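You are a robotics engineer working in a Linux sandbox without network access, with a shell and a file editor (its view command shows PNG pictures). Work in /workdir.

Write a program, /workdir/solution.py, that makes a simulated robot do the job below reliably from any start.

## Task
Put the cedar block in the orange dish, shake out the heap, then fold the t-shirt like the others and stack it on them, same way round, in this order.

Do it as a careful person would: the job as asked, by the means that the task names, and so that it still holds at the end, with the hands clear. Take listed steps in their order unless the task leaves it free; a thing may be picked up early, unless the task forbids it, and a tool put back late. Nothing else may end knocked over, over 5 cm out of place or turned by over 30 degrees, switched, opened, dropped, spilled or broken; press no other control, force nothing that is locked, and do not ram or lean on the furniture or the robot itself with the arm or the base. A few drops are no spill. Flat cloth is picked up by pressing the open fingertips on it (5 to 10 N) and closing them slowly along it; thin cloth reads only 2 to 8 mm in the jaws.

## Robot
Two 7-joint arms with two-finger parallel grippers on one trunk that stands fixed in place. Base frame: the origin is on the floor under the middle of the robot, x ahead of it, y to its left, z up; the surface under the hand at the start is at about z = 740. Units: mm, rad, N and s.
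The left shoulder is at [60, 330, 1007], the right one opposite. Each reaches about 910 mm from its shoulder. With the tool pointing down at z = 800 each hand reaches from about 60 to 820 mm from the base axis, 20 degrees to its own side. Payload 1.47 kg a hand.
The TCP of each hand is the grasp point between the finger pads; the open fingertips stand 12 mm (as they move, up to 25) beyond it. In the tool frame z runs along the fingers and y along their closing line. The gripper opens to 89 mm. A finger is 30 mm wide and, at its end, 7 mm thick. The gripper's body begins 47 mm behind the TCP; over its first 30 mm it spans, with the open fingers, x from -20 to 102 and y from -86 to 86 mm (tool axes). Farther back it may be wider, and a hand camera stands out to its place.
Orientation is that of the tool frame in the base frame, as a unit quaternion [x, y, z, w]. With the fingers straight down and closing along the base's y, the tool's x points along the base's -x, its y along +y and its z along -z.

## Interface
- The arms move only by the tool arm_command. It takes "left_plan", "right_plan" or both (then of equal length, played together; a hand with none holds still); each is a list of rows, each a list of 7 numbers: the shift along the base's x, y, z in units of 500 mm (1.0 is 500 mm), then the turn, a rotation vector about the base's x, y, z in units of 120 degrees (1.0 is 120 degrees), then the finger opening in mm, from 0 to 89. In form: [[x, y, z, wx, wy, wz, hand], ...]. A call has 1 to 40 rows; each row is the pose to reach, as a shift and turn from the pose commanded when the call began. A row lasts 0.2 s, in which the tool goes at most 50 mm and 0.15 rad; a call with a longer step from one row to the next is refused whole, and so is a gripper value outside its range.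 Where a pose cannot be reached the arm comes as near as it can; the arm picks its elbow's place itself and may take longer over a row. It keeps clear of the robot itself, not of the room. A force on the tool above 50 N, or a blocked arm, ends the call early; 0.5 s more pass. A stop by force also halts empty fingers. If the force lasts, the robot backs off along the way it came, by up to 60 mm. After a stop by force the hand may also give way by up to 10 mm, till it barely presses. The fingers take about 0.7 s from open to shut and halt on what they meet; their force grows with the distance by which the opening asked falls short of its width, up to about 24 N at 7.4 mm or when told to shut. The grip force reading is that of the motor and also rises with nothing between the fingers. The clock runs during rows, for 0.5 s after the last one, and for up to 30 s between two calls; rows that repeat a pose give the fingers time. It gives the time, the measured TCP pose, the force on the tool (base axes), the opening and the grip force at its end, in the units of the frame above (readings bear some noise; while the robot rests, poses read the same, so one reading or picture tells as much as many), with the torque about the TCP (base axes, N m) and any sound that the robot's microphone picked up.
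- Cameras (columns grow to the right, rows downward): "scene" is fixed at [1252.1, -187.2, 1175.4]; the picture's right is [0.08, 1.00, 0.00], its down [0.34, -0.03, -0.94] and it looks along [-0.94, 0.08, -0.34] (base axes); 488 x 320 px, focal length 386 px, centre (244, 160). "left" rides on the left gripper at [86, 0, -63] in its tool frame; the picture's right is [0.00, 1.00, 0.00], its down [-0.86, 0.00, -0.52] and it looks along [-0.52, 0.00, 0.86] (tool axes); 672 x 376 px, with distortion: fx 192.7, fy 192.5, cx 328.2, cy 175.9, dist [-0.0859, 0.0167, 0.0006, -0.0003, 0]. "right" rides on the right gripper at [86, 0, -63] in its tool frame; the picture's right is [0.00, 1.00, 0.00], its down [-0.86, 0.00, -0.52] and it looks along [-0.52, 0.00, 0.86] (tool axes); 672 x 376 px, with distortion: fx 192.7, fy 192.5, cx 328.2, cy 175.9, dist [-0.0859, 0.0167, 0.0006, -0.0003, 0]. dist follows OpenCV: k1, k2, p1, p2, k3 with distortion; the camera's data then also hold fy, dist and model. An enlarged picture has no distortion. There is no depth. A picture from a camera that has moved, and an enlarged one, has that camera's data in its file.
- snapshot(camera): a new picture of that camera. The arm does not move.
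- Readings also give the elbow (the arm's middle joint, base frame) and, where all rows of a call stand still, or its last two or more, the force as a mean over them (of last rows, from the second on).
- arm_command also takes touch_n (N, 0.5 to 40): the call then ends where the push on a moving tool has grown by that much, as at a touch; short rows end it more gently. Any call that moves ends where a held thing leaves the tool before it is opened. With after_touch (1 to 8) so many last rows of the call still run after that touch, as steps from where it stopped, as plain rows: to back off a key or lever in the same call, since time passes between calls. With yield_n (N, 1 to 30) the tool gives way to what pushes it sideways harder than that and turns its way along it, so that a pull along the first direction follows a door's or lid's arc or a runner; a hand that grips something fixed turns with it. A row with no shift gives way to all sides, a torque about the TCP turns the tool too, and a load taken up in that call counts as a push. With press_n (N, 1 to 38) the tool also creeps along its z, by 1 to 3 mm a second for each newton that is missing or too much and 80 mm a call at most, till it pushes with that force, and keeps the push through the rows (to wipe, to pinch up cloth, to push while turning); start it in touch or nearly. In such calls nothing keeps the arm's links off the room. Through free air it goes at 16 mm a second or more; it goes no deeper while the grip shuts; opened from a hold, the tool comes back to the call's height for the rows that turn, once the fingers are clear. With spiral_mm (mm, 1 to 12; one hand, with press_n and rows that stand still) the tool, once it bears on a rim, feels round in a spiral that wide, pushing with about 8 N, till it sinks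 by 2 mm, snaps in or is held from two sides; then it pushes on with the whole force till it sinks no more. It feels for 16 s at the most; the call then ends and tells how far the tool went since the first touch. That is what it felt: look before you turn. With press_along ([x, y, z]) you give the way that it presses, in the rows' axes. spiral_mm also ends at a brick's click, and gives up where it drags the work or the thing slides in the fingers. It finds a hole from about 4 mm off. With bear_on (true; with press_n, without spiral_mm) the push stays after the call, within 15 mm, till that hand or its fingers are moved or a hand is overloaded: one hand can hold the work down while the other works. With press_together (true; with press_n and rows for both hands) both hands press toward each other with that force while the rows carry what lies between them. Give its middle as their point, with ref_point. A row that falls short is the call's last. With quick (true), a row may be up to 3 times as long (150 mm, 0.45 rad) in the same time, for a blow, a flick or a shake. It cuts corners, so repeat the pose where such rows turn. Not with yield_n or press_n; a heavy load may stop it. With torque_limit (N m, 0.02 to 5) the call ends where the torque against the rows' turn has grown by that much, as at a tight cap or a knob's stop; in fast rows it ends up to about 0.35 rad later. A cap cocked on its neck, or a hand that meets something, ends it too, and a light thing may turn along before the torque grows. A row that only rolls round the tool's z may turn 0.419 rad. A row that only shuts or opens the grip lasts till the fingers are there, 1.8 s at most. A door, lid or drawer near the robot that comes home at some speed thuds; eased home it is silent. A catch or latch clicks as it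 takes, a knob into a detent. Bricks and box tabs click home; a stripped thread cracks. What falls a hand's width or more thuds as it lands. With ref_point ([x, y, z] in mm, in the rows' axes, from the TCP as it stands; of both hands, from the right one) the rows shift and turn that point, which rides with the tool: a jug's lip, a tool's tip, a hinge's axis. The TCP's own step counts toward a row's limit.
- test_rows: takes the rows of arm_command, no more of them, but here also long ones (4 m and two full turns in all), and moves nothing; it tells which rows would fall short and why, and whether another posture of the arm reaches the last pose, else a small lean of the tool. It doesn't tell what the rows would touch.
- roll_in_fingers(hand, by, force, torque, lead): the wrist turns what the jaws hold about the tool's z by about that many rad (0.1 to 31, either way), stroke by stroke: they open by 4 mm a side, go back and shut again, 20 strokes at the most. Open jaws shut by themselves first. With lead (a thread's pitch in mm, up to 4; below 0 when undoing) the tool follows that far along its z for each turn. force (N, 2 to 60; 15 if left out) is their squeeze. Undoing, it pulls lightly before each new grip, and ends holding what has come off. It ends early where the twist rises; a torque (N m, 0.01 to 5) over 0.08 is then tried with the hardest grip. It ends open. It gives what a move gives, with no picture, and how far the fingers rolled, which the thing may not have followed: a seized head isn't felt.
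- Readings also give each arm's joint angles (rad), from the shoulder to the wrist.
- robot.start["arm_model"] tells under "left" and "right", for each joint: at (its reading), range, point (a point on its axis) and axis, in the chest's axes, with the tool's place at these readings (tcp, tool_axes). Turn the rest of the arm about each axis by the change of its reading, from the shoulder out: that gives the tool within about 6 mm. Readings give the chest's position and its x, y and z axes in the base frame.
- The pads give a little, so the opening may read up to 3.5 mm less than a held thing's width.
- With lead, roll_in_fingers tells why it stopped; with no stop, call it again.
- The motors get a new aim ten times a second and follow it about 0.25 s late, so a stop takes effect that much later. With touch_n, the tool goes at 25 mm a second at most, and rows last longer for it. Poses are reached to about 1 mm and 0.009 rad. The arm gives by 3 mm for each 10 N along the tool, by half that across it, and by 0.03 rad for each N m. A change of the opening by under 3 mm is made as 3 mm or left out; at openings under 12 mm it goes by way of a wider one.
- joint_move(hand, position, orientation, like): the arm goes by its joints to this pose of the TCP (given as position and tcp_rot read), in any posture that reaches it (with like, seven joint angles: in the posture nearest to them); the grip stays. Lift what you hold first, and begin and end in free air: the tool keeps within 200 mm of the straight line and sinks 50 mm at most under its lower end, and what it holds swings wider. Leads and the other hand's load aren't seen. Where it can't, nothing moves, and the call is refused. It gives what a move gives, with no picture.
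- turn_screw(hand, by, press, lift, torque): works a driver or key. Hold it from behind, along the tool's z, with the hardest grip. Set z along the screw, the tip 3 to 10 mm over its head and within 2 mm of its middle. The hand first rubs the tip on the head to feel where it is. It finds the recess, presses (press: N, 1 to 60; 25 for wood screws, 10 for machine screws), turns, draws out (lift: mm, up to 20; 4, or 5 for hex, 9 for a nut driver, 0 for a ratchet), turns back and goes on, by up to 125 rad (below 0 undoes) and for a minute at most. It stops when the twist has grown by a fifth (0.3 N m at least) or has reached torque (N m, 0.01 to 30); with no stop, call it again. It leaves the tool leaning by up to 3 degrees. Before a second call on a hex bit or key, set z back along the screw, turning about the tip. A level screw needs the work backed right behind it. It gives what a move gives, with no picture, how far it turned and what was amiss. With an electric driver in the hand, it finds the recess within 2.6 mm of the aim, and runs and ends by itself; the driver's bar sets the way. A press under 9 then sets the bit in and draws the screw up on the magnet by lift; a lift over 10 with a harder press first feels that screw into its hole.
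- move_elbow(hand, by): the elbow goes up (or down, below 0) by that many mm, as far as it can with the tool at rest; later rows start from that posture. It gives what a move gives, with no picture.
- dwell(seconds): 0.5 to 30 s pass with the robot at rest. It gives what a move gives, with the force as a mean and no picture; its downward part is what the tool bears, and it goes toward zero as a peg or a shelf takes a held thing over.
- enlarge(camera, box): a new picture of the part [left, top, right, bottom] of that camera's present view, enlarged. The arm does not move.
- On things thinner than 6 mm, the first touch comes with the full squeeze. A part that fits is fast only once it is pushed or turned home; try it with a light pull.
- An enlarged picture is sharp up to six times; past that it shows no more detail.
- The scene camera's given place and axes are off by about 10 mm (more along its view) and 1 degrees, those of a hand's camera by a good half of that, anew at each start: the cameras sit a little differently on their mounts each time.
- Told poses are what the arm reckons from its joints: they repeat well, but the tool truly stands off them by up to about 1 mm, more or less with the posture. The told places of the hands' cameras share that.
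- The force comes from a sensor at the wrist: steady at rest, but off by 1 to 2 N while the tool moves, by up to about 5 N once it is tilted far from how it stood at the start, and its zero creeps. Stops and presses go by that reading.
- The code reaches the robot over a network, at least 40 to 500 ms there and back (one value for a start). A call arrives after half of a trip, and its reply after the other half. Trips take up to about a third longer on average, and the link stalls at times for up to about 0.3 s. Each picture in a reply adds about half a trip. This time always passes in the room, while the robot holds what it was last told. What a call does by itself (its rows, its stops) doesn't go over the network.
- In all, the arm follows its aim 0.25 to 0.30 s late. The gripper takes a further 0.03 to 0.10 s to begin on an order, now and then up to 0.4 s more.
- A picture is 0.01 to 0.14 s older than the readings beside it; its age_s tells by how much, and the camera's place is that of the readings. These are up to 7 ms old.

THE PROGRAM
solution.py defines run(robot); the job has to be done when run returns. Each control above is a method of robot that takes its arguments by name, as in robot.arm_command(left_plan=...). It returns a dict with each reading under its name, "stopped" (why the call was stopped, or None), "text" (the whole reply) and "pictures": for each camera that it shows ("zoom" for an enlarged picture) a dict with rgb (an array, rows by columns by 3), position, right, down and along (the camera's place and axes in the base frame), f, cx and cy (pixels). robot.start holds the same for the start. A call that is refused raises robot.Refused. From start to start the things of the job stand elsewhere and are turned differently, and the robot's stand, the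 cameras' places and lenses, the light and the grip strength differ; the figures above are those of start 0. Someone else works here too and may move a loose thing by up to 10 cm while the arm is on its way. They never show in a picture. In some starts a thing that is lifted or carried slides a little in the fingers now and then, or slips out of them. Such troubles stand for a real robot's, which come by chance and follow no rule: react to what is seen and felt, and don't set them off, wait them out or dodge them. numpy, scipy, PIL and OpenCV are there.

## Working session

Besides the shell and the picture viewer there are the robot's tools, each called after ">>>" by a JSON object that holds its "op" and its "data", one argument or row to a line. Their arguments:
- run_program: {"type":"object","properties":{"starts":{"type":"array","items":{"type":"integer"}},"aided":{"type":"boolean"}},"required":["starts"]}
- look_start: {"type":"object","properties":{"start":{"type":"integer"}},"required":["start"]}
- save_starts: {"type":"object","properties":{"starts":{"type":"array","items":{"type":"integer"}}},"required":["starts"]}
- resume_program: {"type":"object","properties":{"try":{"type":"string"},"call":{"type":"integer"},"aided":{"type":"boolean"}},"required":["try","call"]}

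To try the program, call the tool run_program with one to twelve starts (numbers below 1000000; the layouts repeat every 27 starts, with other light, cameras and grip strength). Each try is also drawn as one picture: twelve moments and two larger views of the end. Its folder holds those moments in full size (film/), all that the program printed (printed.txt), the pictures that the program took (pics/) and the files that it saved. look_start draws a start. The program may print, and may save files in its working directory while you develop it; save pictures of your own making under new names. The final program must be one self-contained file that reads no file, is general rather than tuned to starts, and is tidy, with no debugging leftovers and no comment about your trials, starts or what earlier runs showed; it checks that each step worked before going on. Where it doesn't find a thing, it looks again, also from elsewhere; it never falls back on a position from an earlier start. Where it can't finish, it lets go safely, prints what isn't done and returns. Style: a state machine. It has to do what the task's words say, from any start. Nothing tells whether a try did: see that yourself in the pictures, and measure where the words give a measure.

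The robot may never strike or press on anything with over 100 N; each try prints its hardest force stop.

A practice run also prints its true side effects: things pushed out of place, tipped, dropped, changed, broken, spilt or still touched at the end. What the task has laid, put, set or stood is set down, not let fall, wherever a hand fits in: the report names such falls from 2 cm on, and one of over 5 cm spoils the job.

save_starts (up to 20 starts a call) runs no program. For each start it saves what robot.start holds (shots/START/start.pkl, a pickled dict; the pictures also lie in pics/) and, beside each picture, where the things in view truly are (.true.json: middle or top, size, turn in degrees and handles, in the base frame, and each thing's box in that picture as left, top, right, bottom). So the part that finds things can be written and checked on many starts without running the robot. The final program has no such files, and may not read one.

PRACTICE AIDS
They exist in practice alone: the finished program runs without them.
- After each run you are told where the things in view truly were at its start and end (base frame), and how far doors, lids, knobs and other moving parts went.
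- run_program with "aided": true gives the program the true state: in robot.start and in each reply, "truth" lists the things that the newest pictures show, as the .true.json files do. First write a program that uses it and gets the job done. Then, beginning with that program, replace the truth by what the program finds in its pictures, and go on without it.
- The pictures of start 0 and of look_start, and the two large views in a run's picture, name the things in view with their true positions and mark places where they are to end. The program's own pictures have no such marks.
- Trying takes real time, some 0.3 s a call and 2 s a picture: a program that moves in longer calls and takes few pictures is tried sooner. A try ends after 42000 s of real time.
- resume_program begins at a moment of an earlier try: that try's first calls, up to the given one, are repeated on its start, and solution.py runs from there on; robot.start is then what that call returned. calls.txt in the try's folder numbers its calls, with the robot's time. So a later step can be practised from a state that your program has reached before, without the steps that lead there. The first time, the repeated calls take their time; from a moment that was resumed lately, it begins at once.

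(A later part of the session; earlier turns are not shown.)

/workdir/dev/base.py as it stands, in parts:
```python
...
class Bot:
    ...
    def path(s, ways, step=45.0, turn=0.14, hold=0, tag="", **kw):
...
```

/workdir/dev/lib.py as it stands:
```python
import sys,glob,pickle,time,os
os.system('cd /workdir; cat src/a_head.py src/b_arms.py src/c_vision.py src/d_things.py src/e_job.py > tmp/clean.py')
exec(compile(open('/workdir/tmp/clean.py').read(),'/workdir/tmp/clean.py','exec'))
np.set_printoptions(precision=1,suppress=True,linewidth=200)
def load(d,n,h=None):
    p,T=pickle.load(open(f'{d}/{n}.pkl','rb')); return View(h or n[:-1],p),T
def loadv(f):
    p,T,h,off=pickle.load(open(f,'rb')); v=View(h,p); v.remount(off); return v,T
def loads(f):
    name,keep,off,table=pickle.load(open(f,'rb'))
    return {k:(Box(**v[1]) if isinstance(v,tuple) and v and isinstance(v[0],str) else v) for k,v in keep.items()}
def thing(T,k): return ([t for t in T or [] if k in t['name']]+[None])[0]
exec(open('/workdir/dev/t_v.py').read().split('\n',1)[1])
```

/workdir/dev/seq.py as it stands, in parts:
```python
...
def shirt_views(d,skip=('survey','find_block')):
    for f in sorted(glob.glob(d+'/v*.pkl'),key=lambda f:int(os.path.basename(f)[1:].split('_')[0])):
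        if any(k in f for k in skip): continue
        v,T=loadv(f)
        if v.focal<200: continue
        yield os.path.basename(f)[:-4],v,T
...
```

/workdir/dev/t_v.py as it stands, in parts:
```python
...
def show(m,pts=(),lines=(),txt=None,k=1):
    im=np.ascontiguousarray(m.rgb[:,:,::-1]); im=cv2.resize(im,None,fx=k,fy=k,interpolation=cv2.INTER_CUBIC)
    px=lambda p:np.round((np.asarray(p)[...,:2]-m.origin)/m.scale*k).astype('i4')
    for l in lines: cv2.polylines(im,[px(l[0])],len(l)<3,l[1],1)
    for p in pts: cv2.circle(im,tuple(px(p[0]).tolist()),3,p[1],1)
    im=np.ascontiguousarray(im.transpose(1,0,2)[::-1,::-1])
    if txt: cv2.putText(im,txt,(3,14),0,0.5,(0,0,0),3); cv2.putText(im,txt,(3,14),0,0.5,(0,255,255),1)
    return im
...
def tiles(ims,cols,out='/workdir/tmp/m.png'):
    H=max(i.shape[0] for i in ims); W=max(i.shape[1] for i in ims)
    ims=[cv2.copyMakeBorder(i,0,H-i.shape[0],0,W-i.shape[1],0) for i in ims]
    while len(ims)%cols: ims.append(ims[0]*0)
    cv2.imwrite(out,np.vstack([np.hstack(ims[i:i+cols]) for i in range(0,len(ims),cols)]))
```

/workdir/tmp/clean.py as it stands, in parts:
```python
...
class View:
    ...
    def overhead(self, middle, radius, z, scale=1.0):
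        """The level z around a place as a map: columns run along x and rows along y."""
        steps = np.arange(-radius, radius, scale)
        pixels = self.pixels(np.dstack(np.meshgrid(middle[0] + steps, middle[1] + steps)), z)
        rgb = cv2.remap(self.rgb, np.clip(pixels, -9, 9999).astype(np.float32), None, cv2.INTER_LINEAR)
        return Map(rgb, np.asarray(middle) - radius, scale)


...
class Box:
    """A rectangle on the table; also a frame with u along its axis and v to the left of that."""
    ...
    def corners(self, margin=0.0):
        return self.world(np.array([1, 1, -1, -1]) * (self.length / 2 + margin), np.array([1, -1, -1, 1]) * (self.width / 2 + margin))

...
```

View /workdir/tmp/m1.png

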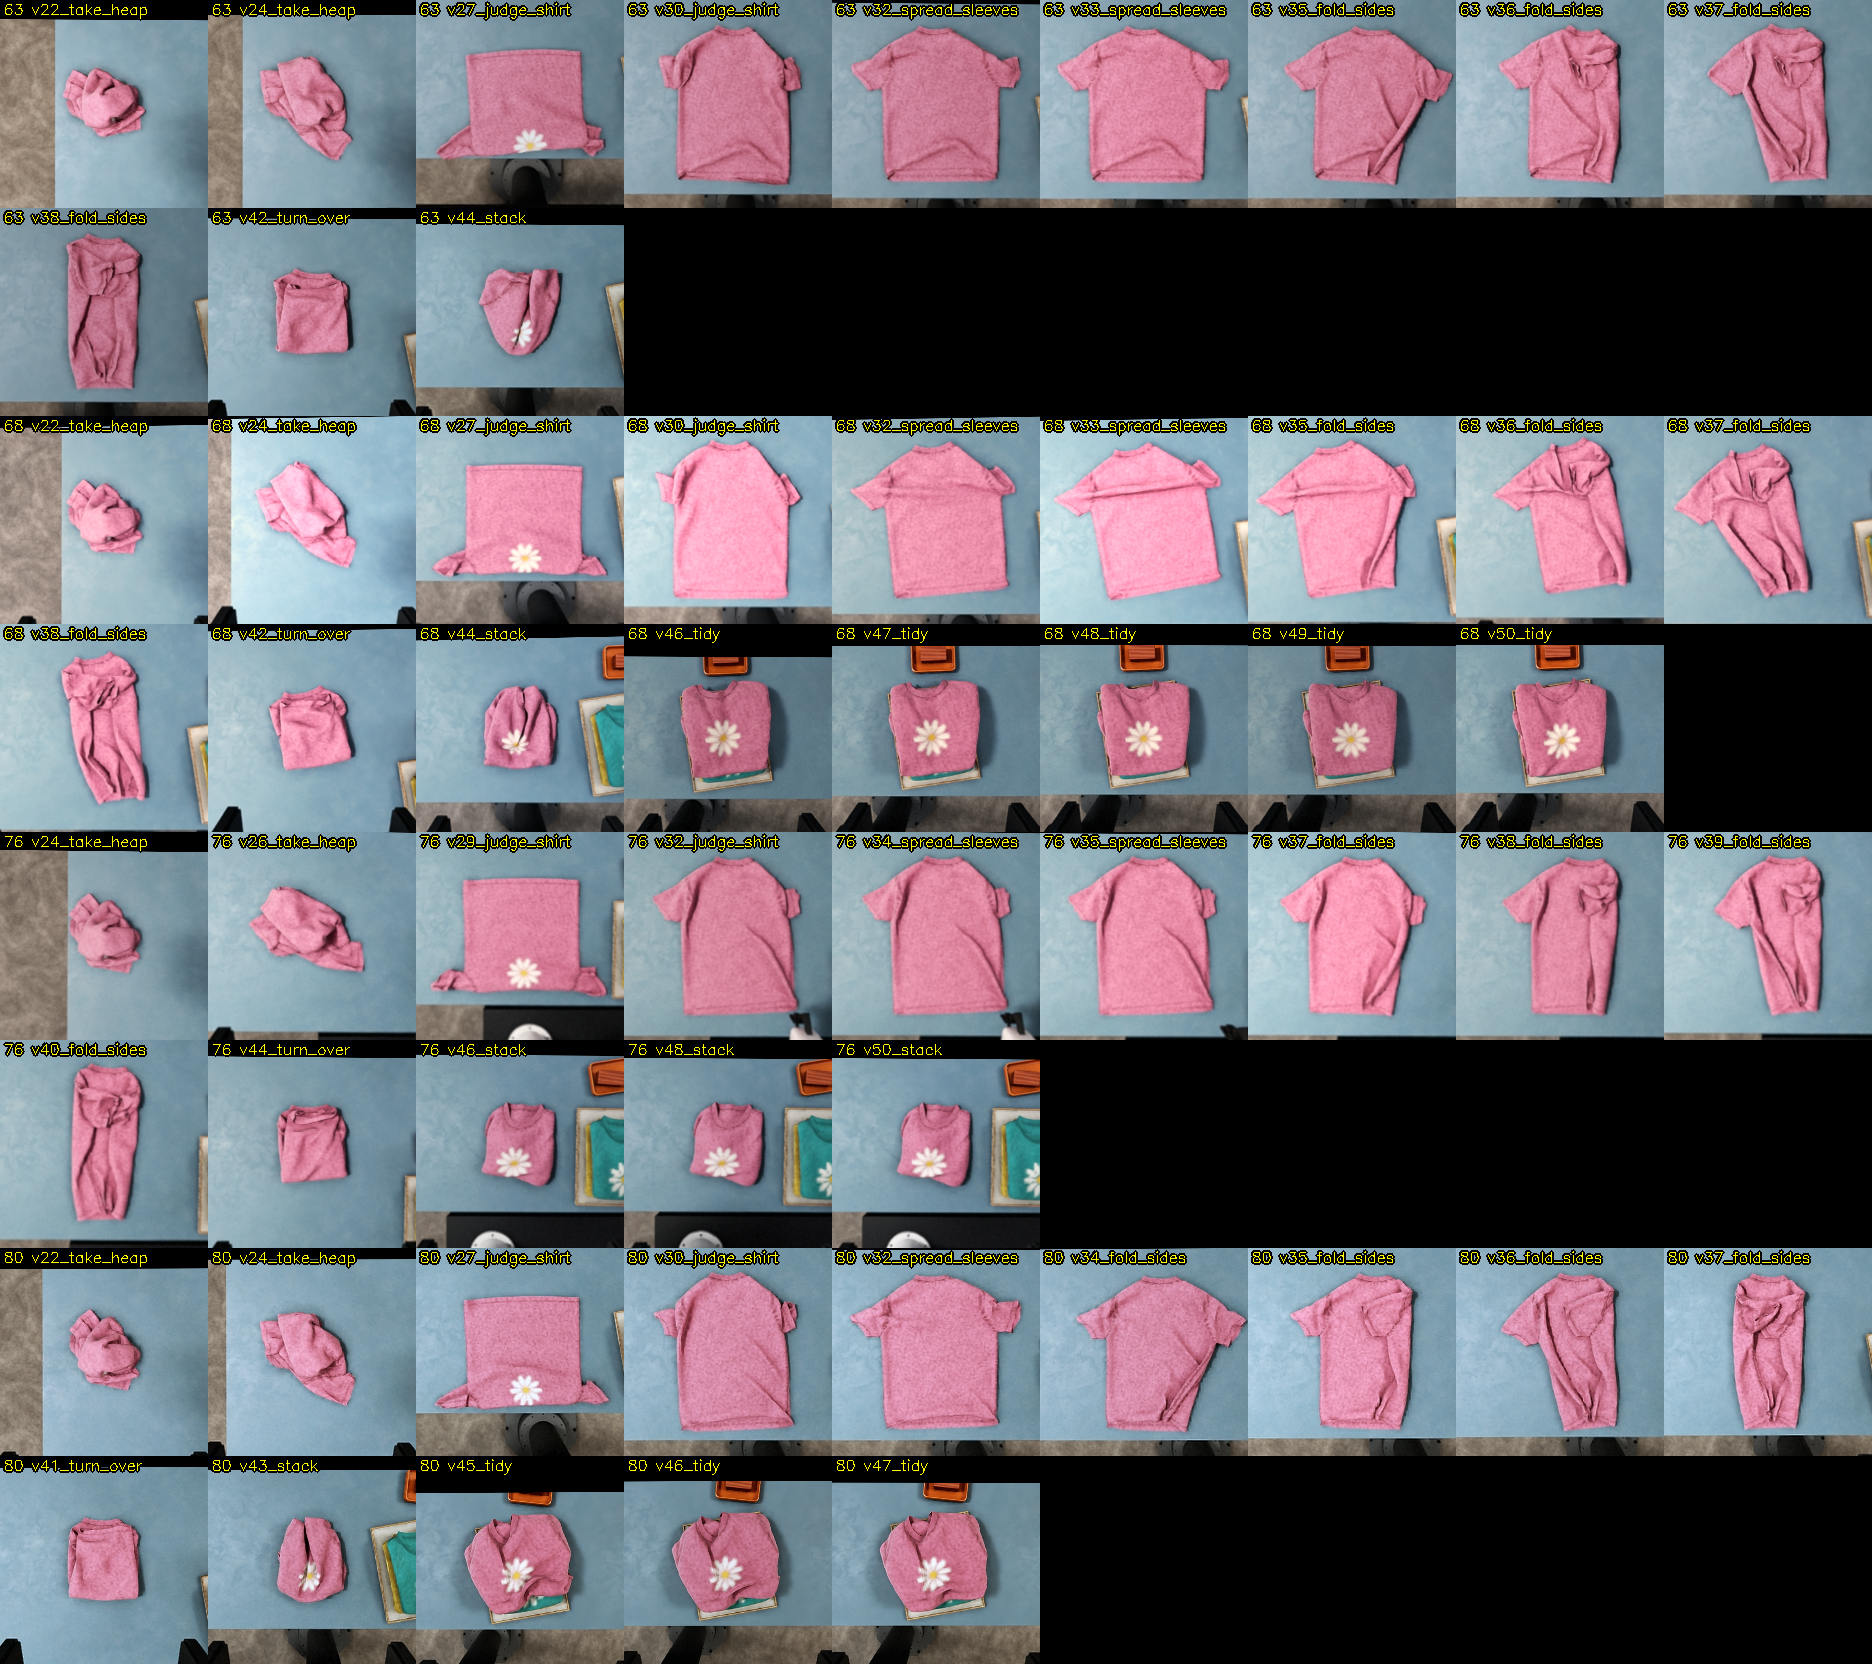

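View /workdir/tmp/m.png

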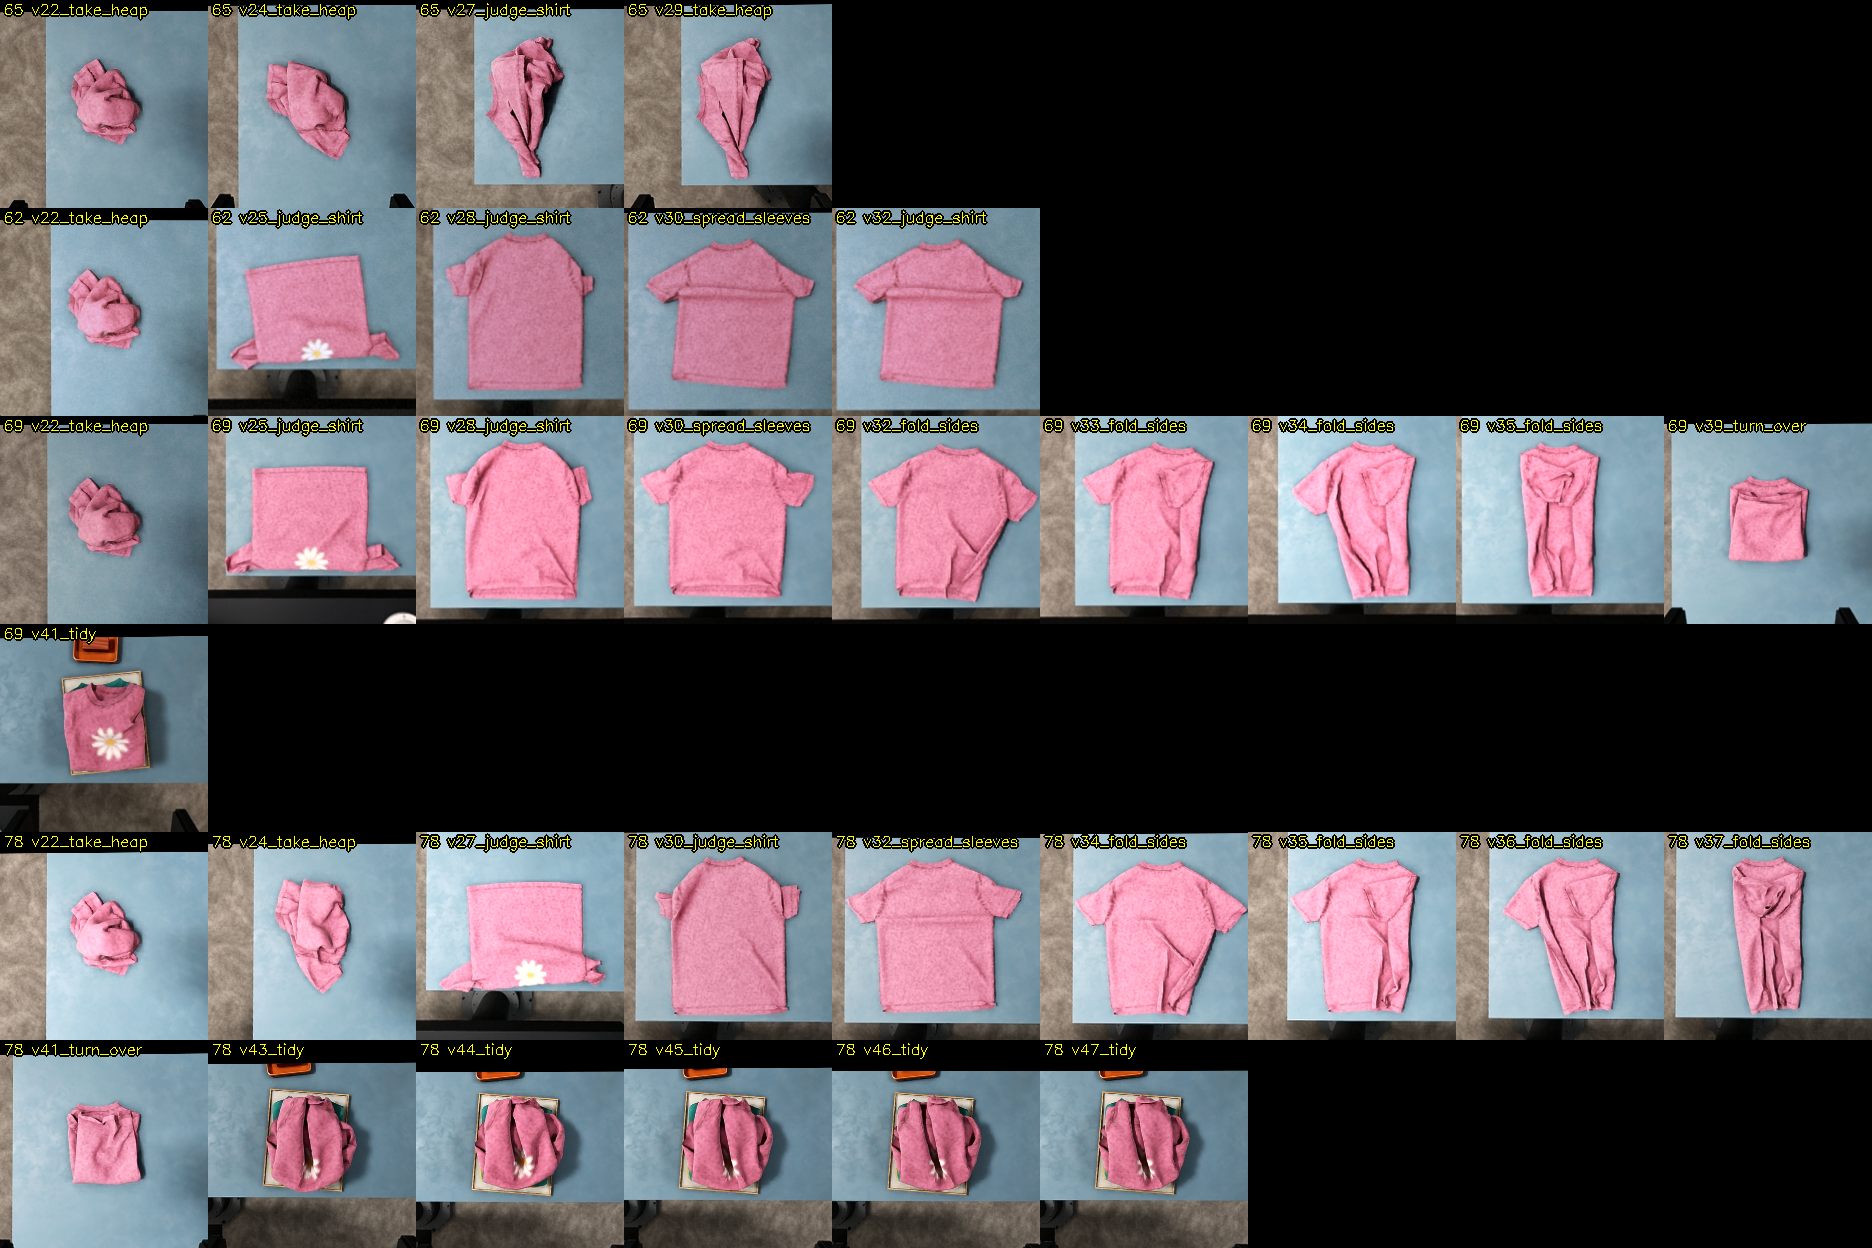

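```bash
cd /workdir; for s in 58 80; do echo "--- $s"; grep -n -B3 -A2 -i "force" runs/019_start$s/log.txt | cut -c1-300; done; echo; echo --- 65; sed -n '/== shake_out/,$p' runs/019_start65/log.txt | cut -c1-260; grep -B5 '== shake_out' runs/019_start65/log.txt | cut -c1-260
```

```text
--- 58
23-== move_block t=47.6 R157 calls=29
24-  t=50.2 R163 r[500,-336,899,-182,0,0,61] w60.4 F[0,0,1] J[0.0,-0.0,-0.1] 
25-  t=51.8 R168 r[501,-338,819,-182,0,0,61] w60.4 F[0,0,0] J[0.0,0.1,-0.1] 
26:  t=54.6 R179 r[500,-337,782,-182,0,0,61] w60.4 F[0,0,0] J[0.0,0.2,-0.1] stopped in row 10 (right hand): the force on the tool changed by as much as
27-  t=56.8 R188 r[501,-337,790,-181,0,0,21] w38.0 F[0,0,0] J[0.0,0.2,-0.1] 
28-  t=61.6 R211 r[710,-325,767,-91,0,0,21] w38.0 F[0,0,0] J[-0.1,0.8,0.2] 
29:  t=63.6 R220 r[710,-325,754,-91,0,0,21] w38.0 F[0,0,0] J[-0.1,0.8,0.2] stopped in row 5 (right hand): the force on the tool changed by as much as 
30-  t=66.2 R229 r[709,-325,792,-91,0,0,49] w48.8 F[0,0,0] J[-0.1,0.8,0.2] 
31-== find_block t=66.2 R229 calls=36
--
54-  t=119.2 R980 l[806,384,745,174,12,-1,0] w2.4 F[0,-1,7] J[-0.1,1.1,0.1] r[589,163,746,-209,16,-8,0] w2.0 F[0,1,7] J[0.6,1.2,0.4] 
55-== shake_out t=119.2 R980 calls=57
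56-  t=123.3 R1116 l[666,241,1074,90,4,-1,0] w2.4 F[0,0,0] J[-0.1,0.5,0.4] r[667,-122,1074,-270,9,4,0] w2.0 F[1,0,0] J[0.0,0.5,0.5] 
57:  t=127.1 R1238 l[667,299,1075,90,4,-1,0] w2.4 F[0,-2,0] J[-0.2,0.5,0.3] r[667,-180,1075,-270,9,4,0] w2.0 F[0,3,0] J[-0.1,0.4,0.4] stopped in row 14 (left hand): the force on the tool changed by as much as 
58-  t=128.4 R1276 l[698,295,1074,90,8,0,0] w2.4 F[0,-2,0] J[-0.1,0.5,0.3] r[699,-174,1074,-270,10,2,0] w2.0 F[0,2,0] J[0.0,0.6,0.4] 
59-  t=130.5 R1338 l[700,296,1067,90,7,0,0] w2.4 F[2,-2,-5] J[-0.1,0.5,0.3] r[700,-175,1064,-270,9,2,0] w2.0 F[4,2,-9] J[0.0,0.6,0.4] 
--
150-  t=355.1 R4630 l[300,541,1131,200,1,0,89] w88.8 F[0,0,0] J[-0.4,-0.5,-0.2] 
151-  t=358.2 R4638 r[643,-5,900,-168,-7,34,36] w35.6 F[1,0,0] J[0.1,0.7,0.3] 
152-  t=360.2 R4648 r[643,-6,761,-169,-7,34,36] w35.6 F[0,0,0] J[0.1,0.9,0.3] 
153:  t=362.0 R4670 r[644,-6,753,-169,-7,34,36] w35.6 F[0,0,0] J[0.1,0.9,0.3] stopped in row 4 (right hand): the force on the tool changed by as much as 
154-  t=365.1 R4752 r[636,29,748,-168,-7,35,0] w6.8 F[0,1,3] J[0.1,0.9,0.3] 
155-  t=369.7 R4896 r[525,-126,975,-180,0,0,0] w6.4 F[0,0,-1] J[0.5,0.1,-0.1] 
--
161-  view v44_stack left {'own_corners': [[590.0, 19.0, 750.0], [542.0, -5.0, 741.0], [571.0, -17.0, 754.0], [574.0, 10.0, 759.0]], 'neck': [635.0, 9.0, 748.0], 'lies_open': 0.3, 'top_z': 791.0}
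162-  t=386.6 R5109 l[425,61,900,270,35,0,36] w36.4 F[0,0,0] J[-0.3,-0.6,1.2] r[426,-67,900,-270,35,0,36] w36.0 F[0,0,0] J[-0.1,-0.4,0.8] 
163-  t=388.4 R5120 l[425,60,762,270,35,0,36] w36.4 F[1,0,0] J[-1.1,-0.6,2.0] r[425,-68,762,-270,35,0,36] w36.0 F[0,0,0] J[-1.1,-0.6,1.9] 
164:  t=390.3 R5159 l[424,60,753,270,35,0,36] w36.4 F[0,-1,0] J[-1.2,-0.6,2.1] r[424,-68,753,-270,35,0,36] w36.0 F[0,0,1] J[-1.1,-0.6,2.0] stopped in row 5 (right hand): the force on the tool changed by as much as 
165-  t=393.3 R5227 l[460,60,749,270,35,0,0] w8.0 F[2,-1,6] J[-1.4,-0.6,2.2] r[460,-66,748,-270,35,0,0] w7.2 F[1,0,4] J[-1.4,-0.6,2.1] 
166-  t=398.2 R5352 l[615,-270,1012,270,25,-28,0] w7.6 F[1,-2,-1] J[-1.9,-0.9,2.4] r[616,-406,1014,-270,0,0,0] w6.0 F[0,2,0] J[-2.5,-0.4,2.2] 
--
170-== tidy t=406.8 R5880 calls=165
171-  t=410.9 R5954 l[300,540,1131,200,0,0,89] w88.8 F[0,0,0] J[0.1,-0.6,-0.5] 
172-  t=412.1 R5976 r[400,-404,798,-270,30,0,22] w21.6 F[0,0,0] J[-3.1,0.2,2.5]  right hand out of reach, approached as far as the arm can: row 1 (row 1: the arm would meet the robot's body; short by 76.0 mm and 0.0 rad)
173:  t=414.4 R6025 l[300,540,1131,200,0,0,89] w88.8 F[0,0,0] J[0.1,-0.6,-0.5] r[427,-435,787,-264,24,-1,22] w23.2 F[-4,-2,11] J[-2.6,0.2,2.2] stopped (right hand): the force on the tool passed its limit at 63 N (the r
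174-  t=416.1 R6055 r[425,-433,897,-264,23,-1,89] w21.6 F[0,0,0] J[-2.8,0.7,2.4] stopped in row 3 (right hand): the held thing left the tool; the commanded 
175-  t=417.5 R6059 r[425,-433,950,-264,23,-1,89] w88.8 F[0,0,0] J[-2.7,0.8,2.4] 
--- 80
23-== move_block t=42.9 R138 calls=29
24-  t=45.3 R144 r[503,-238,900,-169,0,0,61] w60.8 F[0,0,0] J[0.2,-0.0,-0.0] 
25-  t=46.5 R148 r[504,-237,819,-169,0,0,61] w60.8 F[0,0,-1] J[0.2,0.1,-0.0] 
26:  t=49.4 R159 r[503,-237,782,-169,0,0,61] w60.8 F[0,0,0] J[0.2,0.2,-0.0] stopped in row 9 (right hand): the force on the tool changed by as much as 
27-  t=51.5 R169 r[503,-237,791,-169,0,0,21] w38.0 F[0,0,0] J[0.2,0.2,-0.0] 
28-  t=55.8 R190 r[725,-258,767,-96,0,0,21] w38.0 F[0,0,-1] J[0.0,0.9,0.1] 
29:  t=58.1 R198 r[725,-260,748,-96,0,0,21] w38.0 F[0,0,0] J[0.0,0.9,0.1] stopped in row 7 (right hand): the force on the tool changed by as much as 
30-  t=59.8 R204 r[724,-259,787,-96,0,0,49] w48.6 F[0,0,-2] J[0.0,0.9,0.1] 
31-== find_block t=59.8 R204 calls=36
--
54-  t=107.0 R977 l[748,466,742,188,0,0,0] w7.2 F[-1,-1,8] J[-0.0,1.1,-0.3] r[570,255,746,-130,12,14,0] w6.5 F[0,2,7] J[0.8,1.1,0.2] 
55-== shake_out t=107.0 R977 calls=57
56-  t=110.7 R1116 l[670,367,1072,270,4,0,0] w3.0 F[1,0,-1] J[0.3,0.5,-0.6] r[670,5,1073,-90,16,8,0] w3.4 F[0,2,-1] J[0.3,0.6,0.3] 
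57:  t=114.2 R1235 l[670,421,1073,270,4,0,0] w3.0 F[0,-2,0] J[0.2,0.5,-0.6] r[670,-52,1072,-90,16,8,0] w3.4 F[1,4,0] J[0.2,0.4,0.3] stopped in row 13 (left hand): the force on the tool changed by as much as 
58-  t=115.3 R1267 l[701,417,1076,270,10,2,0] w3.0 F[0,-1,0] J[0.2,0.5,-0.6] r[703,-48,1078,-90,17,8,0] w3.4 F[0,2,2] J[0.2,0.6,0.3] 
59-  t=117.3 R1332 l[703,416,1080,270,11,2,0] w3.0 F[1,-1,2] J[0.2,0.5,-0.6] r[702,-47,1074,-90,16,7,0] w3.4 F[4,2,-4] J[0.2,0.6,0.3] 
--
139-  t=305.0 R4117 l[619,176,1084,181,14,0,89] w88.9 F[0,0,0] J[0.1,0.1,0.2] r[300,-540,1129,-200,0,0,89] w88.9 F[0,0,-1] J[0.5,-0.8,-0.7] 
140-  t=307.6 R4124 l[546,171,900,269,35,-1,36] w35.7 F[0,0,0] J[-0.3,-0.1,0.6] 
141-  t=310.1 R4136 l[548,170,762,268,35,-1,36] w35.7 F[0,0,0] J[-2.0,-0.5,2.3] 
142:  t=311.7 R4172 l[548,171,754,269,35,-1,36] w35.7 F[1,0,0] J[-2.0,-0.5,2.4] stopped in row 4 (left hand): the force on the tool changed by as much as w
143-  t=314.4 R4252 l[574,170,748,269,35,-1,0] w4.9 F[2,0,4] J[-2.1,-0.6,2.4] 
144-  t=321.1 R4451 l[668,86,976,119,3,-1,0] w4.6 F[1,0,-1] J[-2.4,-0.7,2.6] 
--
153-  view v43_stack left {'own_corners': [[560.0, 122.0, 744.0], [544.0, 48.0, 741.0], [578.0, 86.0, 741.0], [586.0, 37.0, 751.0]], 'neck': [612.0, 53.0, 742.0], 'lies_open': 0.24, 'top_z': 799.0}
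154-  t=342.4 R4836 l[416,127,900,270,35,0,36] w36.1 F[0,1,0] J[0.4,-0.4,0.2] r[416,-1,899,-270,35,0,36] w36.5 F[2,2,1] J[-0.3,-0.3,1.1] 
155-  t=344.4 R4851 l[416,128,762,270,35,0,36] w36.1 F[0,0,0] J[-1.1,-0.6,1.7] r[417,0,763,-270,35,0,36] w36.5 F[1,3,1] J[-1.1,-0.6,2.0] 
156:  t=346.1 R4882 l[416,128,754,270,35,0,36] w36.1 F[1,0,0] J[-1.1,-0.6,1.8] r[416,0,753,-270,35,0,36] w36.5 F[1,2,1] J[-1.1,-0.6,2.1] stopped in row 5 (right hand): the force on the tool changed by as much as 
157-  t=348.8 R4946 l[442,127,747,270,35,0,0] w3.4 F[1,0,3] J[-1.3,-0.6,2.0] r[442,0,747,-270,36,0,0] w3.4 F[2,2,4] J[-1.3,-0.7,2.2] 
158-  t=353.5 R5067 l[602,-143,1022,283,14,-12,0] w3.4 F[0,0,-1] J[0.3,0.7,0.8] r[633,-276,1022,-256,0,0,0] w3.0 F[0,0,-1] J[-2.4,-0.5,2.3] 
--
162-== tidy t=362.8 R5252 calls=157
163-  t=366.0 R5260 l[300,540,1129,200,0,0,89] w88.9 F[1,1,0] J[2.1,0.5,-2.9] 
164-  t=367.1 R5263 r[389,-338,825,-256,30,8,22] w21.7 F[1,2,0] J[-3.1,0.2,2.6]  right hand out of reach, approached as far as the arm can: row 1 (row 1: joint 1, 7 at its end (1 is at the shoulder); short by 62.0 mm and 0.0 rad)
165:  t=370.1 R5315 l[300,540,1130,200,0,0,89] w88.9 F[1,1,-2] J[2.1,0.5,-2.9] r[475,-265,788,-254,22,-1,22] w23.6 F[0,-2,9] J[-1.4,-0.0,1.4] stopped (right hand): the force on the tool passed its limit at 52 N (the r
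166-  t=373.3 R5374 r[435,-238,1050,-180,14,0,89] w88.5 F[0,1,0] J[-1.7,0.9,2.4] 
167-  view v45_tidy right {'own_corners': [[526.0, -127.0, 756.0], [558.0, -323.0, 779.0], [587.0, -303.0, 788.0], [564.0, -129.0, 785.0]], 'neck': [594.0, -207.0, 791.0], 'lies_open': 0.36, 'top_z': 825.0}

--- 65
== shake_out t=109.6 R1038 calls=57
  t=113.3 R1184 l[618,305,1074,90,0,0,0] w2.5 F[0,-1,0] J[-0.0,0.3,0.1] r[616,-55,1073,-90,5,3,0] w5.9 F[0,0,-1] J[0.2,0.5,0.5] 
  t=116.4 R1289 l[618,349,1073,90,0,0,0] w2.5 F[0,0,0] J[-0.1,0.3,0.1] r[617,-99,1074,-90,5,3,0] w0.0 F[0,0,0] J[0.1,0.4,0.5] stopped in row 11 (left hand): the force on the tool changed by as much as 
  t=118.3 R1336 l[649,343,1075,90,0,0,0] w2.5 F[0,0,0] J[-0.1,0.5,0.1] r[649,-94,1076,-90,7,3,0] w0.0 F[0,0,0] J[0.1,0.5,0.4] 
  t=120.2 R1382 l[648,343,1101,90,3,0,0] w2.5 F[-1,-2,7] J[-0.1,0.4,0.1] r[645,-91,1090,-90,9,4,0] w0.0 F[-1,1,0] J[0.1,0.5,0.4] 
  t=125.1 R1506 l[327,345,743,90,-2,0,0] w2.5 F[4,-2,16] J[-0.1,-0.2,0.1] r[324,-98,745,-90,-1,-1,0] w0.0 F[0,0,0] J[0.1,0.1,0.6] 
  t=129.5 R1656 l[293,344,780,90,-3,0,22] w21.6 F[0,0,0] J[-0.1,-0.5,0.0] r[296,-97,790,-90,-1,-1,22] w22.1 F[0,0,0] J[0.2,-0.2,0.6] 
== judge_shirt t=129.5 R1656 calls=63
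  t=132.2 R1664 r[299,-541,1130,-200,0,0,89] w88.8 F[0,0,0] J[-0.6,-0.5,-0.1] 
  t=135.7 R1674 l[396,126,1194,180,14,0,89] w88.8 F[0,0,1] J[-0.5,-0.6,0.7] 
  view v27_judge_shirt left {'own_corners': [[684.0, 301.0, 746.0], [621.0, 362.0, 800.0], [309.0, 339.0, 748.0], [575.0, 350.0, 741.0]], 'neck': [522.0, 465.0, 742.0], 'lies_open': 0.32, 'top_z': 806.0}
== take_heap t=135.7 R1677 calls=66
  t=138.6 R1684 l[456,382,1113,180,14,0,89] w88.8 F[0,0,0] J[-0.6,-0.5,0.3] 
  view v29_take_heap left {'own_corners': [[684.0, 301.0, 746.0], [621.0, 362.0, 800.0], [309.0, 339.0, 748.0], [575.0, 350.0, 741.0]], 'neck': [522.0, 465.0, 742.0], 'lies_open': 0.32, 'top_z': 806.0}
  t=144.6 R1703 l[681,328,900,101,0,0,40] w40.0 F[0,0,0] J[-0.8,1.2,1.6] r[322,384,901,-141,14,14,40] w39.5 F[1,0,0] J[-1.4,-1.1,2.2] 
  t=146.2 R1709 l[682,328,860,101,0,0,40] w40.0 F[0,0,0] J[-0.8,1.4,1.7] r[322,384,879,-141,14,13,40] w39.5 F[1,0,0] J[-1.4,-1.1,2.2]  right hand out of reach, approached as far as the arm can: row 1 (row 1: the arm would meet the other arm; short by 17.0 mm a
  t=147.2 R1713 l[682,327,829,101,0,0,40] w40.0 F[1,0,0] J[-0.8,1.4,1.7] r[322,384,876,-141,14,13,40] w39.5 F[1,0,0] J[-1.4,-1.1,2.2]  right hand out of reach, approached as far as the arm can: row 1 (row 1: the arm would meet the other arm; short by 35.0 mm a
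  t=150.5 R1723 l[682,328,810,101,0,0,0] w0.0 F[0,0,0] J[-0.8,1.5,1.6] r[325,384,863,-141,14,14,0] w0.0 F[0,0,0] J[-1.4,-1.1,2.2] 
  t=152.6 R1730 l[682,327,856,101,0,0,22] w22.1 F[0,0,0] J[-0.8,1.4,1.7] r[321,384,903,-141,14,13,22] w22.1 F[0,0,0] J[-1.4,-1.1,2.2] 
  view v24_take_heap left {'own_corners': [[732.0, 267.0, 742.0], [704.0, 328.0, 741.0], [780.0, 417.0, 741.0], [546.0, 251.0, 741.0]], 'neck': [677.0, 415.0, 746.0], 'lies_open': 0.27, 'top_z': 827.0}
  t=98.0 R600 l[772,430,900,169,10,0,40] w40.0 F[0,0,1] J[-0.1,0.8,-0.2] r[554,258,901,-129,13,16,40] w40.3 F[1,0,0] J[0.7,0.9,0.4] 
  t=99.6 R604 l[770,431,782,169,6,-1,40] w40.0 F[0,0,0] J[-0.1,1.0,-0.2] r[553,258,786,-129,10,12,40] w40.3 F[1,1,0] J[0.7,1.1,0.3] 
  t=101.1 R620 l[772,430,744,169,4,-1,40] w40.0 F[0,0,0] J[-0.1,1.1,-0.1] r[555,258,745,-129,10,12,40] w40.3 F[1,0,1] J[0.7,1.1,0.3] 
  t=109.6 R1038 l[773,429,743,168,4,-1,0] w2.8 F[0,-1,7] J[-0.1,1.1,-0.1] r[557,258,746,-129,10,12,0] w6.4 F[1,-1,7] J[0.7,1.1,0.3] 
== shake_out t=109.6 R1038 calls=57
```

```bash
cd /workdir; for s in 63 67 76; do echo "--- $s"; sed -n '/== stack/,$p' runs/019_start$s/log.txt | cut -c1-330 | head -22; done; echo --- 76; sed -n '/== spread/,/== fold_sides/p' runs/019_start76/log.txt | cut -c1-300
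```

```text
--- 63
== stack t=352.7 R4821 calls=151
  t=355.1 R4827 l[480,1,1085,180,14,0,89] w88.9 F[-1,0,0] J[0.6,0.0,0.1] 
  view v44_stack left {'own_corners': [[565.0, 13.0, 741.0], [567.0, -11.0, 742.0], [619.0, -45.0, 741.0], [606.0, 71.0, 741.0]], 'neck': [646.0, -8.0, 745.0], 'lies_open': 0.27, 'top_z': 807.0}
  t=358.1 R4837 l[439,60,899,270,35,0,36] w36.4 F[-1,0,-1] J[0.3,-0.2,0.5] r[439,-67,900,-270,35,0,36] w35.6 F[0,0,1] J[-0.6,-1.1,1.4] 
  t=360.1 R4844 l[440,61,763,270,35,0,36] w36.4 F[-1,1,-1] J[-1.2,-0.6,1.9] r[439,-68,762,-270,35,0,36] w35.6 F[-1,0,1] J[-0.9,-1.1,1.9] 
  t=361.9 R4866 l[440,61,753,270,35,0,36] w35.9 F[-1,0,0] J[-1.2,-0.6,2.0] r[438,-67,753,-270,35,0,36] w35.6 F[-1,0,1] J[-0.9,-1.1,1.9] stopped in row 5 (left hand): the force on the tool changed by as much as w
  t=364.5 R4924 l[465,60,745,270,35,0,0] w5.7 F[0,0,0] J[-1.4,-0.6,2.1] r[466,-67,746,-270,35,0,0] w4.7 F[0,0,2] J[-1.0,-1.2,2.0] 
  t=371.1 R5088 l[607,-208,1026,148,21,-23,0] w3.6 F[6,-11,-1] J[-2.2,-0.6,2.8] r[619,-317,1020,-391,0,1,0] w2.3 F[-7,12,0] J[-2.3,-1.3,1.1] stopped in row 29 (right hand): the arm was blocked; the commanded pose is  left hand out of reach, approached as far as the arm can: row 28 (row 28: the arm would meet the other arm; short
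--- 67
== stack t=342.5 R5126 calls=151
  t=345.0 R5145 l[326,-1,1084,180,14,0,89] w88.9 F[0,0,0] J[1.1,-0.3,-0.1] 
  view v44_stack left {'own_corners': [[419.0, 15.0, 743.0], [434.0, -95.0, 742.0], [413.0, 28.0, 754.0], [425.0, 11.0, 755.0]], 'neck': [465.0, 8.0, 742.0], 'lies_open': 0.25, 'top_z': 806.0}
  t=348.2 R5155 l[264,61,899,270,35,0,36] w35.9 F[0,0,0] J[0.7,-0.7,0.5] r[264,-69,899,-270,35,0,36] w35.9 F[-1,0,0] J[-0.1,-2.0,1.2] 
  t=351.3 R5164 l[264,60,797,270,35,0,36] w35.9 F[0,0,0] J[0.1,-0.6,1.3] r[264,-67,820,-270,35,0,36] w35.9 F[0,0,0] J[0.3,-0.6,1.1]  right hand out of reach, approached as far as the arm can: row 3 (row 3: the arm would meet the robot's body; short by 23.0 mm and 0.0 rad)
  t=352.4 R5169 l[264,60,795,270,35,0,36] w35.9 F[0,0,0] J[0.1,-0.6,1.3] r[264,-67,820,-270,35,0,36] w35.9 F[0,0,0] J[0.3,-0.6,1.1]  right hand out of reach, approached as far as the arm can: row 1 (row 1: the arm would meet the robot's body; short by 3.0 mm and 0.0 rad)
  t=355.0 R5193 l[292,60,789,270,35,0,0] w12.1 F[0,0,0] J[-0.1,-0.6,1.5] r[298,-69,792,-270,35,0,0] w11.7 F[0,0,0] J[-0.1,-0.6,1.3]  right hand out of reach, approached as far as the arm can: row 8 (row 8: the arm would meet the robot's body; short by 7.0 mm and 0.0 rad)
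  t=361.8 R5221 l[460,-252,1015,139,12,-21,0] w0.0 F[0,0,-2] J[0.4,0.6,0.9] r[472,-387,1017,-401,0,0,0] w0.0 F[-1,0,0] J[-1.8,-0.9,1.1] stopped in row 30 (left hand): the arm was blocked (arm near the other arm) left hand out of reach, approached as far as the arm can: row 30 (row 30: the arm would meet the other arm; short by 9
--- 76
== stack t=337.3 R4502 calls=152
  t=339.4 R4508 l[317,265,1084,180,14,0,89] w88.9 F[0,0,0] J[0.1,-1.0,0.1] 
  view v46_stack left {'own_corners': [[417.0, 208.0, 753.0], [431.0, 274.0, 741.0], [340.0, 268.0, 749.0], [379.0, 265.0, 764.0]], 'neck': [476.0, 240.0, 746.0], 'lies_open': 0.25, 'top_z': 789.0}
  t=344.5 R4524 l[269,322,900,270,23,0,36] w35.6 F[0,0,0] J[0.7,-1.9,-0.5] r[269,195,900,-270,35,0,36] w35.9 F[0,0,0] J[-0.7,-0.6,1.9] 
  t=346.0 R4529 l[268,323,797,270,8,1,36] w35.6 F[0,0,0] J[0.9,-1.7,-1.2] r[268,194,820,-270,35,0,36] w35.9 F[0,0,0] J[-0.8,-0.7,2.1]  right hand out of reach, approached as far as the arm can: row 3 (row 3: the arm would meet the robot's body; short by 23.0 mm and 0.0 rad)
  t=347.1 R4533 l[268,323,794,270,8,1,36] w35.6 F[0,0,0] J[0.9,-1.7,-1.2] r[269,194,819,-270,35,0,36] w35.9 F[0,0,0] J[-0.8,-0.7,2.1]  right hand out of reach, approached as far as the arm can: row 1 (row 1: the arm would meet the robot's body; short by 3.0 mm and 0.0 rad)
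  t=350.2 R4577 l[303,322,786,270,11,1,0] w0.0 F[0,0,0] J[1.0,-1.6,-1.3] r[303,194,786,-270,35,0,0] w0.0 F[0,0,0] J[-0.9,-0.8,2.1] 
  t=352.5 R4641 l[263,322,793,270,5,1,22] w22.1 F[0,0,0] J[0.9,-1.7,-1.2] r[281,194,787,-270,35,0,22] w22.1 F[0,0,0] J[-0.9,-0.8,2.2]  right hand out of reach, approached as far as the arm can: row 3 (row 3: the arm would meet the robot's body; short by 18.0 mm and 0.0 rad)
  t=353.9 R4651 l[253,391,863,270,5,1,22] w22.1 F[0,0,0] J[0.8,-1.7,-0.9] r[290,125,857,-270,35,0,22] w22.1 F[0,0,0] J[-0.5,-0.7,1.8] 
== stack t=353.9 R4651 calls=160
  t=356.8 R4659 r[300,-539,1130,-200,0,0,89] w88.9 F[0,1,0] J[0.5,-0.8,-0.7] 
  t=359.4 R4666 l[310,252,1084,180,14,0,89] w88.9 F[0,0,0] J[1.7,-1.3,-0.5] 
  view v48_stack left {'own_corners': [[417.0, 208.0, 753.0], [431.0, 274.0, 741.0], [340.0, 268.0, 749.0], [379.0, 265.0, 764.0]], 'neck': [476.0, 240.0, 746.0], 'lies_open': 0.26, 'top_z': 789.0}
  t=363.7 R4682 l[267,323,900,270,23,1,36] w36.4 F[0,0,0] J[0.8,-2.0,-0.5] r[267,195,900,-270,35,0,36] w35.6 F[0,0,0] J[-0.7,-0.7,1.9] 
  t=365.2 R4686 l[266,323,796,270,8,1,36] w36.4 F[0,0,0] J[0.9,-1.7,-1.2] r[267,195,823,-270,35,0,36] w35.6 F[0,0,0] J[-0.8,-0.7,2.1]  right hand out of reach, approached as far as the arm can: row 3 (row 3: the arm would meet the robot's body; short by 26.0 mm and 0.0 rad)
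  t=366.3 R4690 l[267,323,795,270,8,1,36] w36.4 F[0,0,0] J[0.9,-1.7,-1.2] r[267,195,823,-270,35,0,36] w35.6 F[0,0,0] J[-0.8,-0.7,2.1]  right hand out of reach, approached as far as the arm can: row 1 (row 1: the arm would meet the robot's body; short by 4.0 mm and 0.0 rad)
  t=369.5 R4729 l[301,323,787,270,11,1,0] w0.0 F[0,0,0] J[1.0,-1.7,-1.3] r[301,195,787,-270,35,0,0] w0.0 F[0,0,0] J[-0.9,-0.8,2.2] 
  t=371.2 R4758 l[281,323,786,270,7,1,22] w22.1 F[0,0,0] J[1.0,-1.7,-1.3] r[290,195,787,-270,35,0,22] w22.1 F[0,0,0] J[-0.9,-0.8,2.2]  right hand out of reach, approached as far as the arm can: row 2 (row 2: the arm would meet the robot's body; short by 9.0 mm and 0.0 rad)
  t=372.6 R4779 l[276,392,857,270,7,1,22] w22.1 F[0,0,0] J[0.8,-1.7,-1.0] r[294,125,857,-270,35,0,22] w22.1 F[0,0,0] J[-0.5,-0.7,1.8] 
== stack t=372.6 R4779 calls=169
  t=375.7 R4787 r[300,-540,1130,-200,0,0,89] w88.9 F[0,0,0] J[0.5,-0.8,-0.7] 
  t=377.8 R4793 l[276,394,950,270,7,1,22] w22.1 F[0,0,0] J[1.0,-1.6,-0.7] 
--- 76
== spread_sleeves t=192.6 R2195 calls=86
  t=194.4 R2198 l[393,375,1194,180,14,0,40] w88.9 F[0,0,0] J[-0.6,-0.6,0.3] r[215,240,799,-90,0,0,40] w88.9 F[0,0,0] J[1.5,0.6,-0.2]  right hand out of reach, approached as far as the arm can: row 1 (row 1: the arm would meet the other arm; short by 101.0 mm and 0.0 rad)
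  t=195.6 R2202 l[393,375,1194,180,14,0,40] w40.3 F[0,0,0] J[-0.6,-0.6,0.3] r[215,240,799,-90,0,0,40] w40.3 F[0,0,0] J[1.5,0.6,-0.2]  right hand out of reach, approached as far as the arm can: row 1 (row 1: the arm would meet the other arm; short by 101.0 mm and 0.0 rad)
  t=196.7 R2205 r[215,240,799,-90,0,0,89] w40.3 F[0,0,0] J[1.5,0.6,-0.2]  right hand out of reach, approached as far as the arm can: row 1 (row 1: the arm would meet the other arm; short by 101.0 mm and 0.0 rad)
  t=198.4 R2211 r[215,240,799,-90,0,0,89] w88.9 F[0,0,0] J[1.5,0.6,-0.2]  right hand out of reach, approached as far as the arm can: row 1 (row 1: the arm would meet the other arm; short by 101.0 mm and 0.0 rad)
  t=200.6 R2218 l[391,391,1194,180,14,0,89] w88.9 F[0,0,0] J[-0.6,-0.6,0.2] 
  view v34_spread_sleeves left {'own_corners': [[262.0, 224.0, 750.0], [238.0, 529.0, 747.0], [561.0, 612.0, 750.0], [567.0, 230.0, 741.0]], 'neck': [672.0, 397.0, 743.0], 'lies_open': 0.89, 'top_z': 769.0}
  t=203.2 R2226 l[391,391,1194,180,14,0,40] w88.9 F[-1,0,0] J[-0.6,-0.6,0.2] r[215,239,856,-90,1,0,40] w88.9 F[0,0,0] J[1.5,0.5,-0.2]  right hand out of reach, approached as far as the arm can: row 1 (row 1: the arm would meet the other arm; short by 42.0 mm and 0.0 rad)
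  t=205.7 R2232 l[391,391,1194,180,14,0,40] w40.0 F[0,0,0] J[-0.6,-0.6,0.2] r[215,240,860,-90,0,0,40] w40.3 F[0,0,0] J[1.5,0.5,-0.2]  right hand out of reach, approached as far as the arm can: row 1 (row 1: the arm would meet the other arm; short by 42.0 mm and 0.0 rad)
  t=206.8 R2237 r[215,239,887,-90,0,0,89] w40.3 F[0,0,0] J[1.5,0.5,-0.2]  right hand out of reach, approached as far as the arm can: row 1 (row 1: the arm would meet the other arm; short by 13.0 mm and 0.0 rad)
  t=208.4 R2243 r[225,234,877,-91,1,-1,89] w85.5 F[11,1,-13] J[1.5,0.5,-0.2]  right hand out of reach, approached as far as the arm can: row 1 (row 1: the arm would meet the other arm; short by 13.0 mm and 0.0 rad)
  t=210.7 R2250 l[391,391,1193,180,14,0,89] w88.9 F[-1,0,0] J[-0.6,-0.6,0.2] 
  view v35_spread_sleeves left {'own_corners': [[262.0, 224.0, 750.0], [238.0, 529.0, 747.0], [561.0, 612.0, 750.0], [567.0, 230.0, 741.0]], 'neck': [672.0, 397.0, 743.0], 'lies_open': 0.89, 'top_z': 769.0}
== fold_sides t=210.7 R2252 calls=98
```

```bash
cd /workdir; cat > dev/fin.py <<'E'
# fin.py run starts: close views on the pile with the pile's true rectangle (green) and +25 (yellow)
exec(open('/workdir/dev/seq.py').read().split("if __name__")[0])
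run=sys.argv[1]; ims=[]; COLS=int(os.environ.get('COLS',5)); N=int(os.environ.get('N',5))
for s in sys.argv[2:]:
    d=f'runs/{run}_start{s}'; V=[x for x in shirt_views(d) if any(k in x[0] for k in os.environ.get('PAT','tidy').split(','))]
    if not V: continue
    st=loads(sorted(glob.glob(d+'/s*.state'),key=lambda f:int(os.path.basename(f)[1:].split('_')[0]))[-1]); pile=st['pile']; row=[]
    for n,v,T in (V if len(V)<=N else V[:N-1]+V[-1:]):
        top=v.overhead(pile.middle,170,795,0.9); im=top.rgb.copy()
        for m,c in ((0,(0,255,0)),(25,(255,255,0))):
            cv2.polylines(im,[np.round((Box(pile.middle,pile.axis,229,189).corners(m)-top.origin)/top.scale).astype('i4')],True,c,1)
        top.rgb=im; t=thing(T,'pink')
        row.append(show(top,txt=f"{s} {n[:8]} "+(f"{t.get('size')} z{t['top_z']:.0f}" if t else '')))
    ims+=row+([np.zeros((10,10,3),'u1')]*(-len(row)%COLS) if N>1 else [])
tiles(ims,COLS)
E
python3 dev/fin.py 019 54 57 68 69; python3 - <<'E'
exec(open('/workdir/dev/lib.py').read())
v,T=loadv('runs/019_start57/v45_tidy.pkl')
for t in T: print(t)
E
ls runs/019_start69/pics | tail
```

```text
{'name': 'cedar block', 'centre': [564.0, -399.0, 754.0], 'size': [70.0, 38.0, 20.0], 'yaw': -106.0, 'tilt': 0, 'foot_top_z': [744.0, 764.0]}
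{'name': 'orange dish', 'top': [564.0, -398.0, 743.0], 'size': [110.0, 80.0], 'yaw': -105.0}
{'name': 'pink daisy t-shirt', 'centre': [342.0, -359.0, 799.0], 'corners': [[439.0, -481.0, 780.0], [454.0, -272.0, 785.0], [243.0, -260.0, 809.0], [244.0, -454.0, 788.0]], 'top_z': 828.0, 'own_corners': [[398.0, -294.0, 790.0], [417.0, -418.0, 792.0], [400.0, -346.0, 788.0], [408.0, -376.0, 801.0]], 'lies_open': 0.32, 'neck': [454.0, -378.0, 766.0]}
{'name': 'folded teal t-shirt', 'centre': [333.0, -358.0, 776.0], 'size': [189.0, 229.0, 21.0], 'yaw': -89.0, 'tilt': 0, 'foot_top_z': [766.0, 787.0]}
{'name': 'folded yellow t-shirt', 'centre': [332.0, -355.0, 755.0], 'size': [189.0, 229.0, 21.0], 'yaw': -91.0, 'tilt': 0, 'foot_top_z': [743.0, 767.0]}
{'name': 'shirt tray', 'centre': [330.0, -355.0, 744.0], 'size': [220.0, 270.0, 9.0], 'yaw': -90.0, 'tilt': 0, 'foot_top_z': [740.0, 749.0]}
{'name': 'orange dish', 'centre': [564.0, -398.0, 748.0], 'size': [120.0, 90.0, 16.0], 'yaw': -105.0, 'tilt': 0, 'foot_top_z': [740.0, 756.0]}
136_zoom.json
136_zoom.png
151_zoom.json
151_zoom.png
153_zoom.json
153_zoom.png
160_scene.json
160_scene.png
164_zoom.json
164_zoom.png
```

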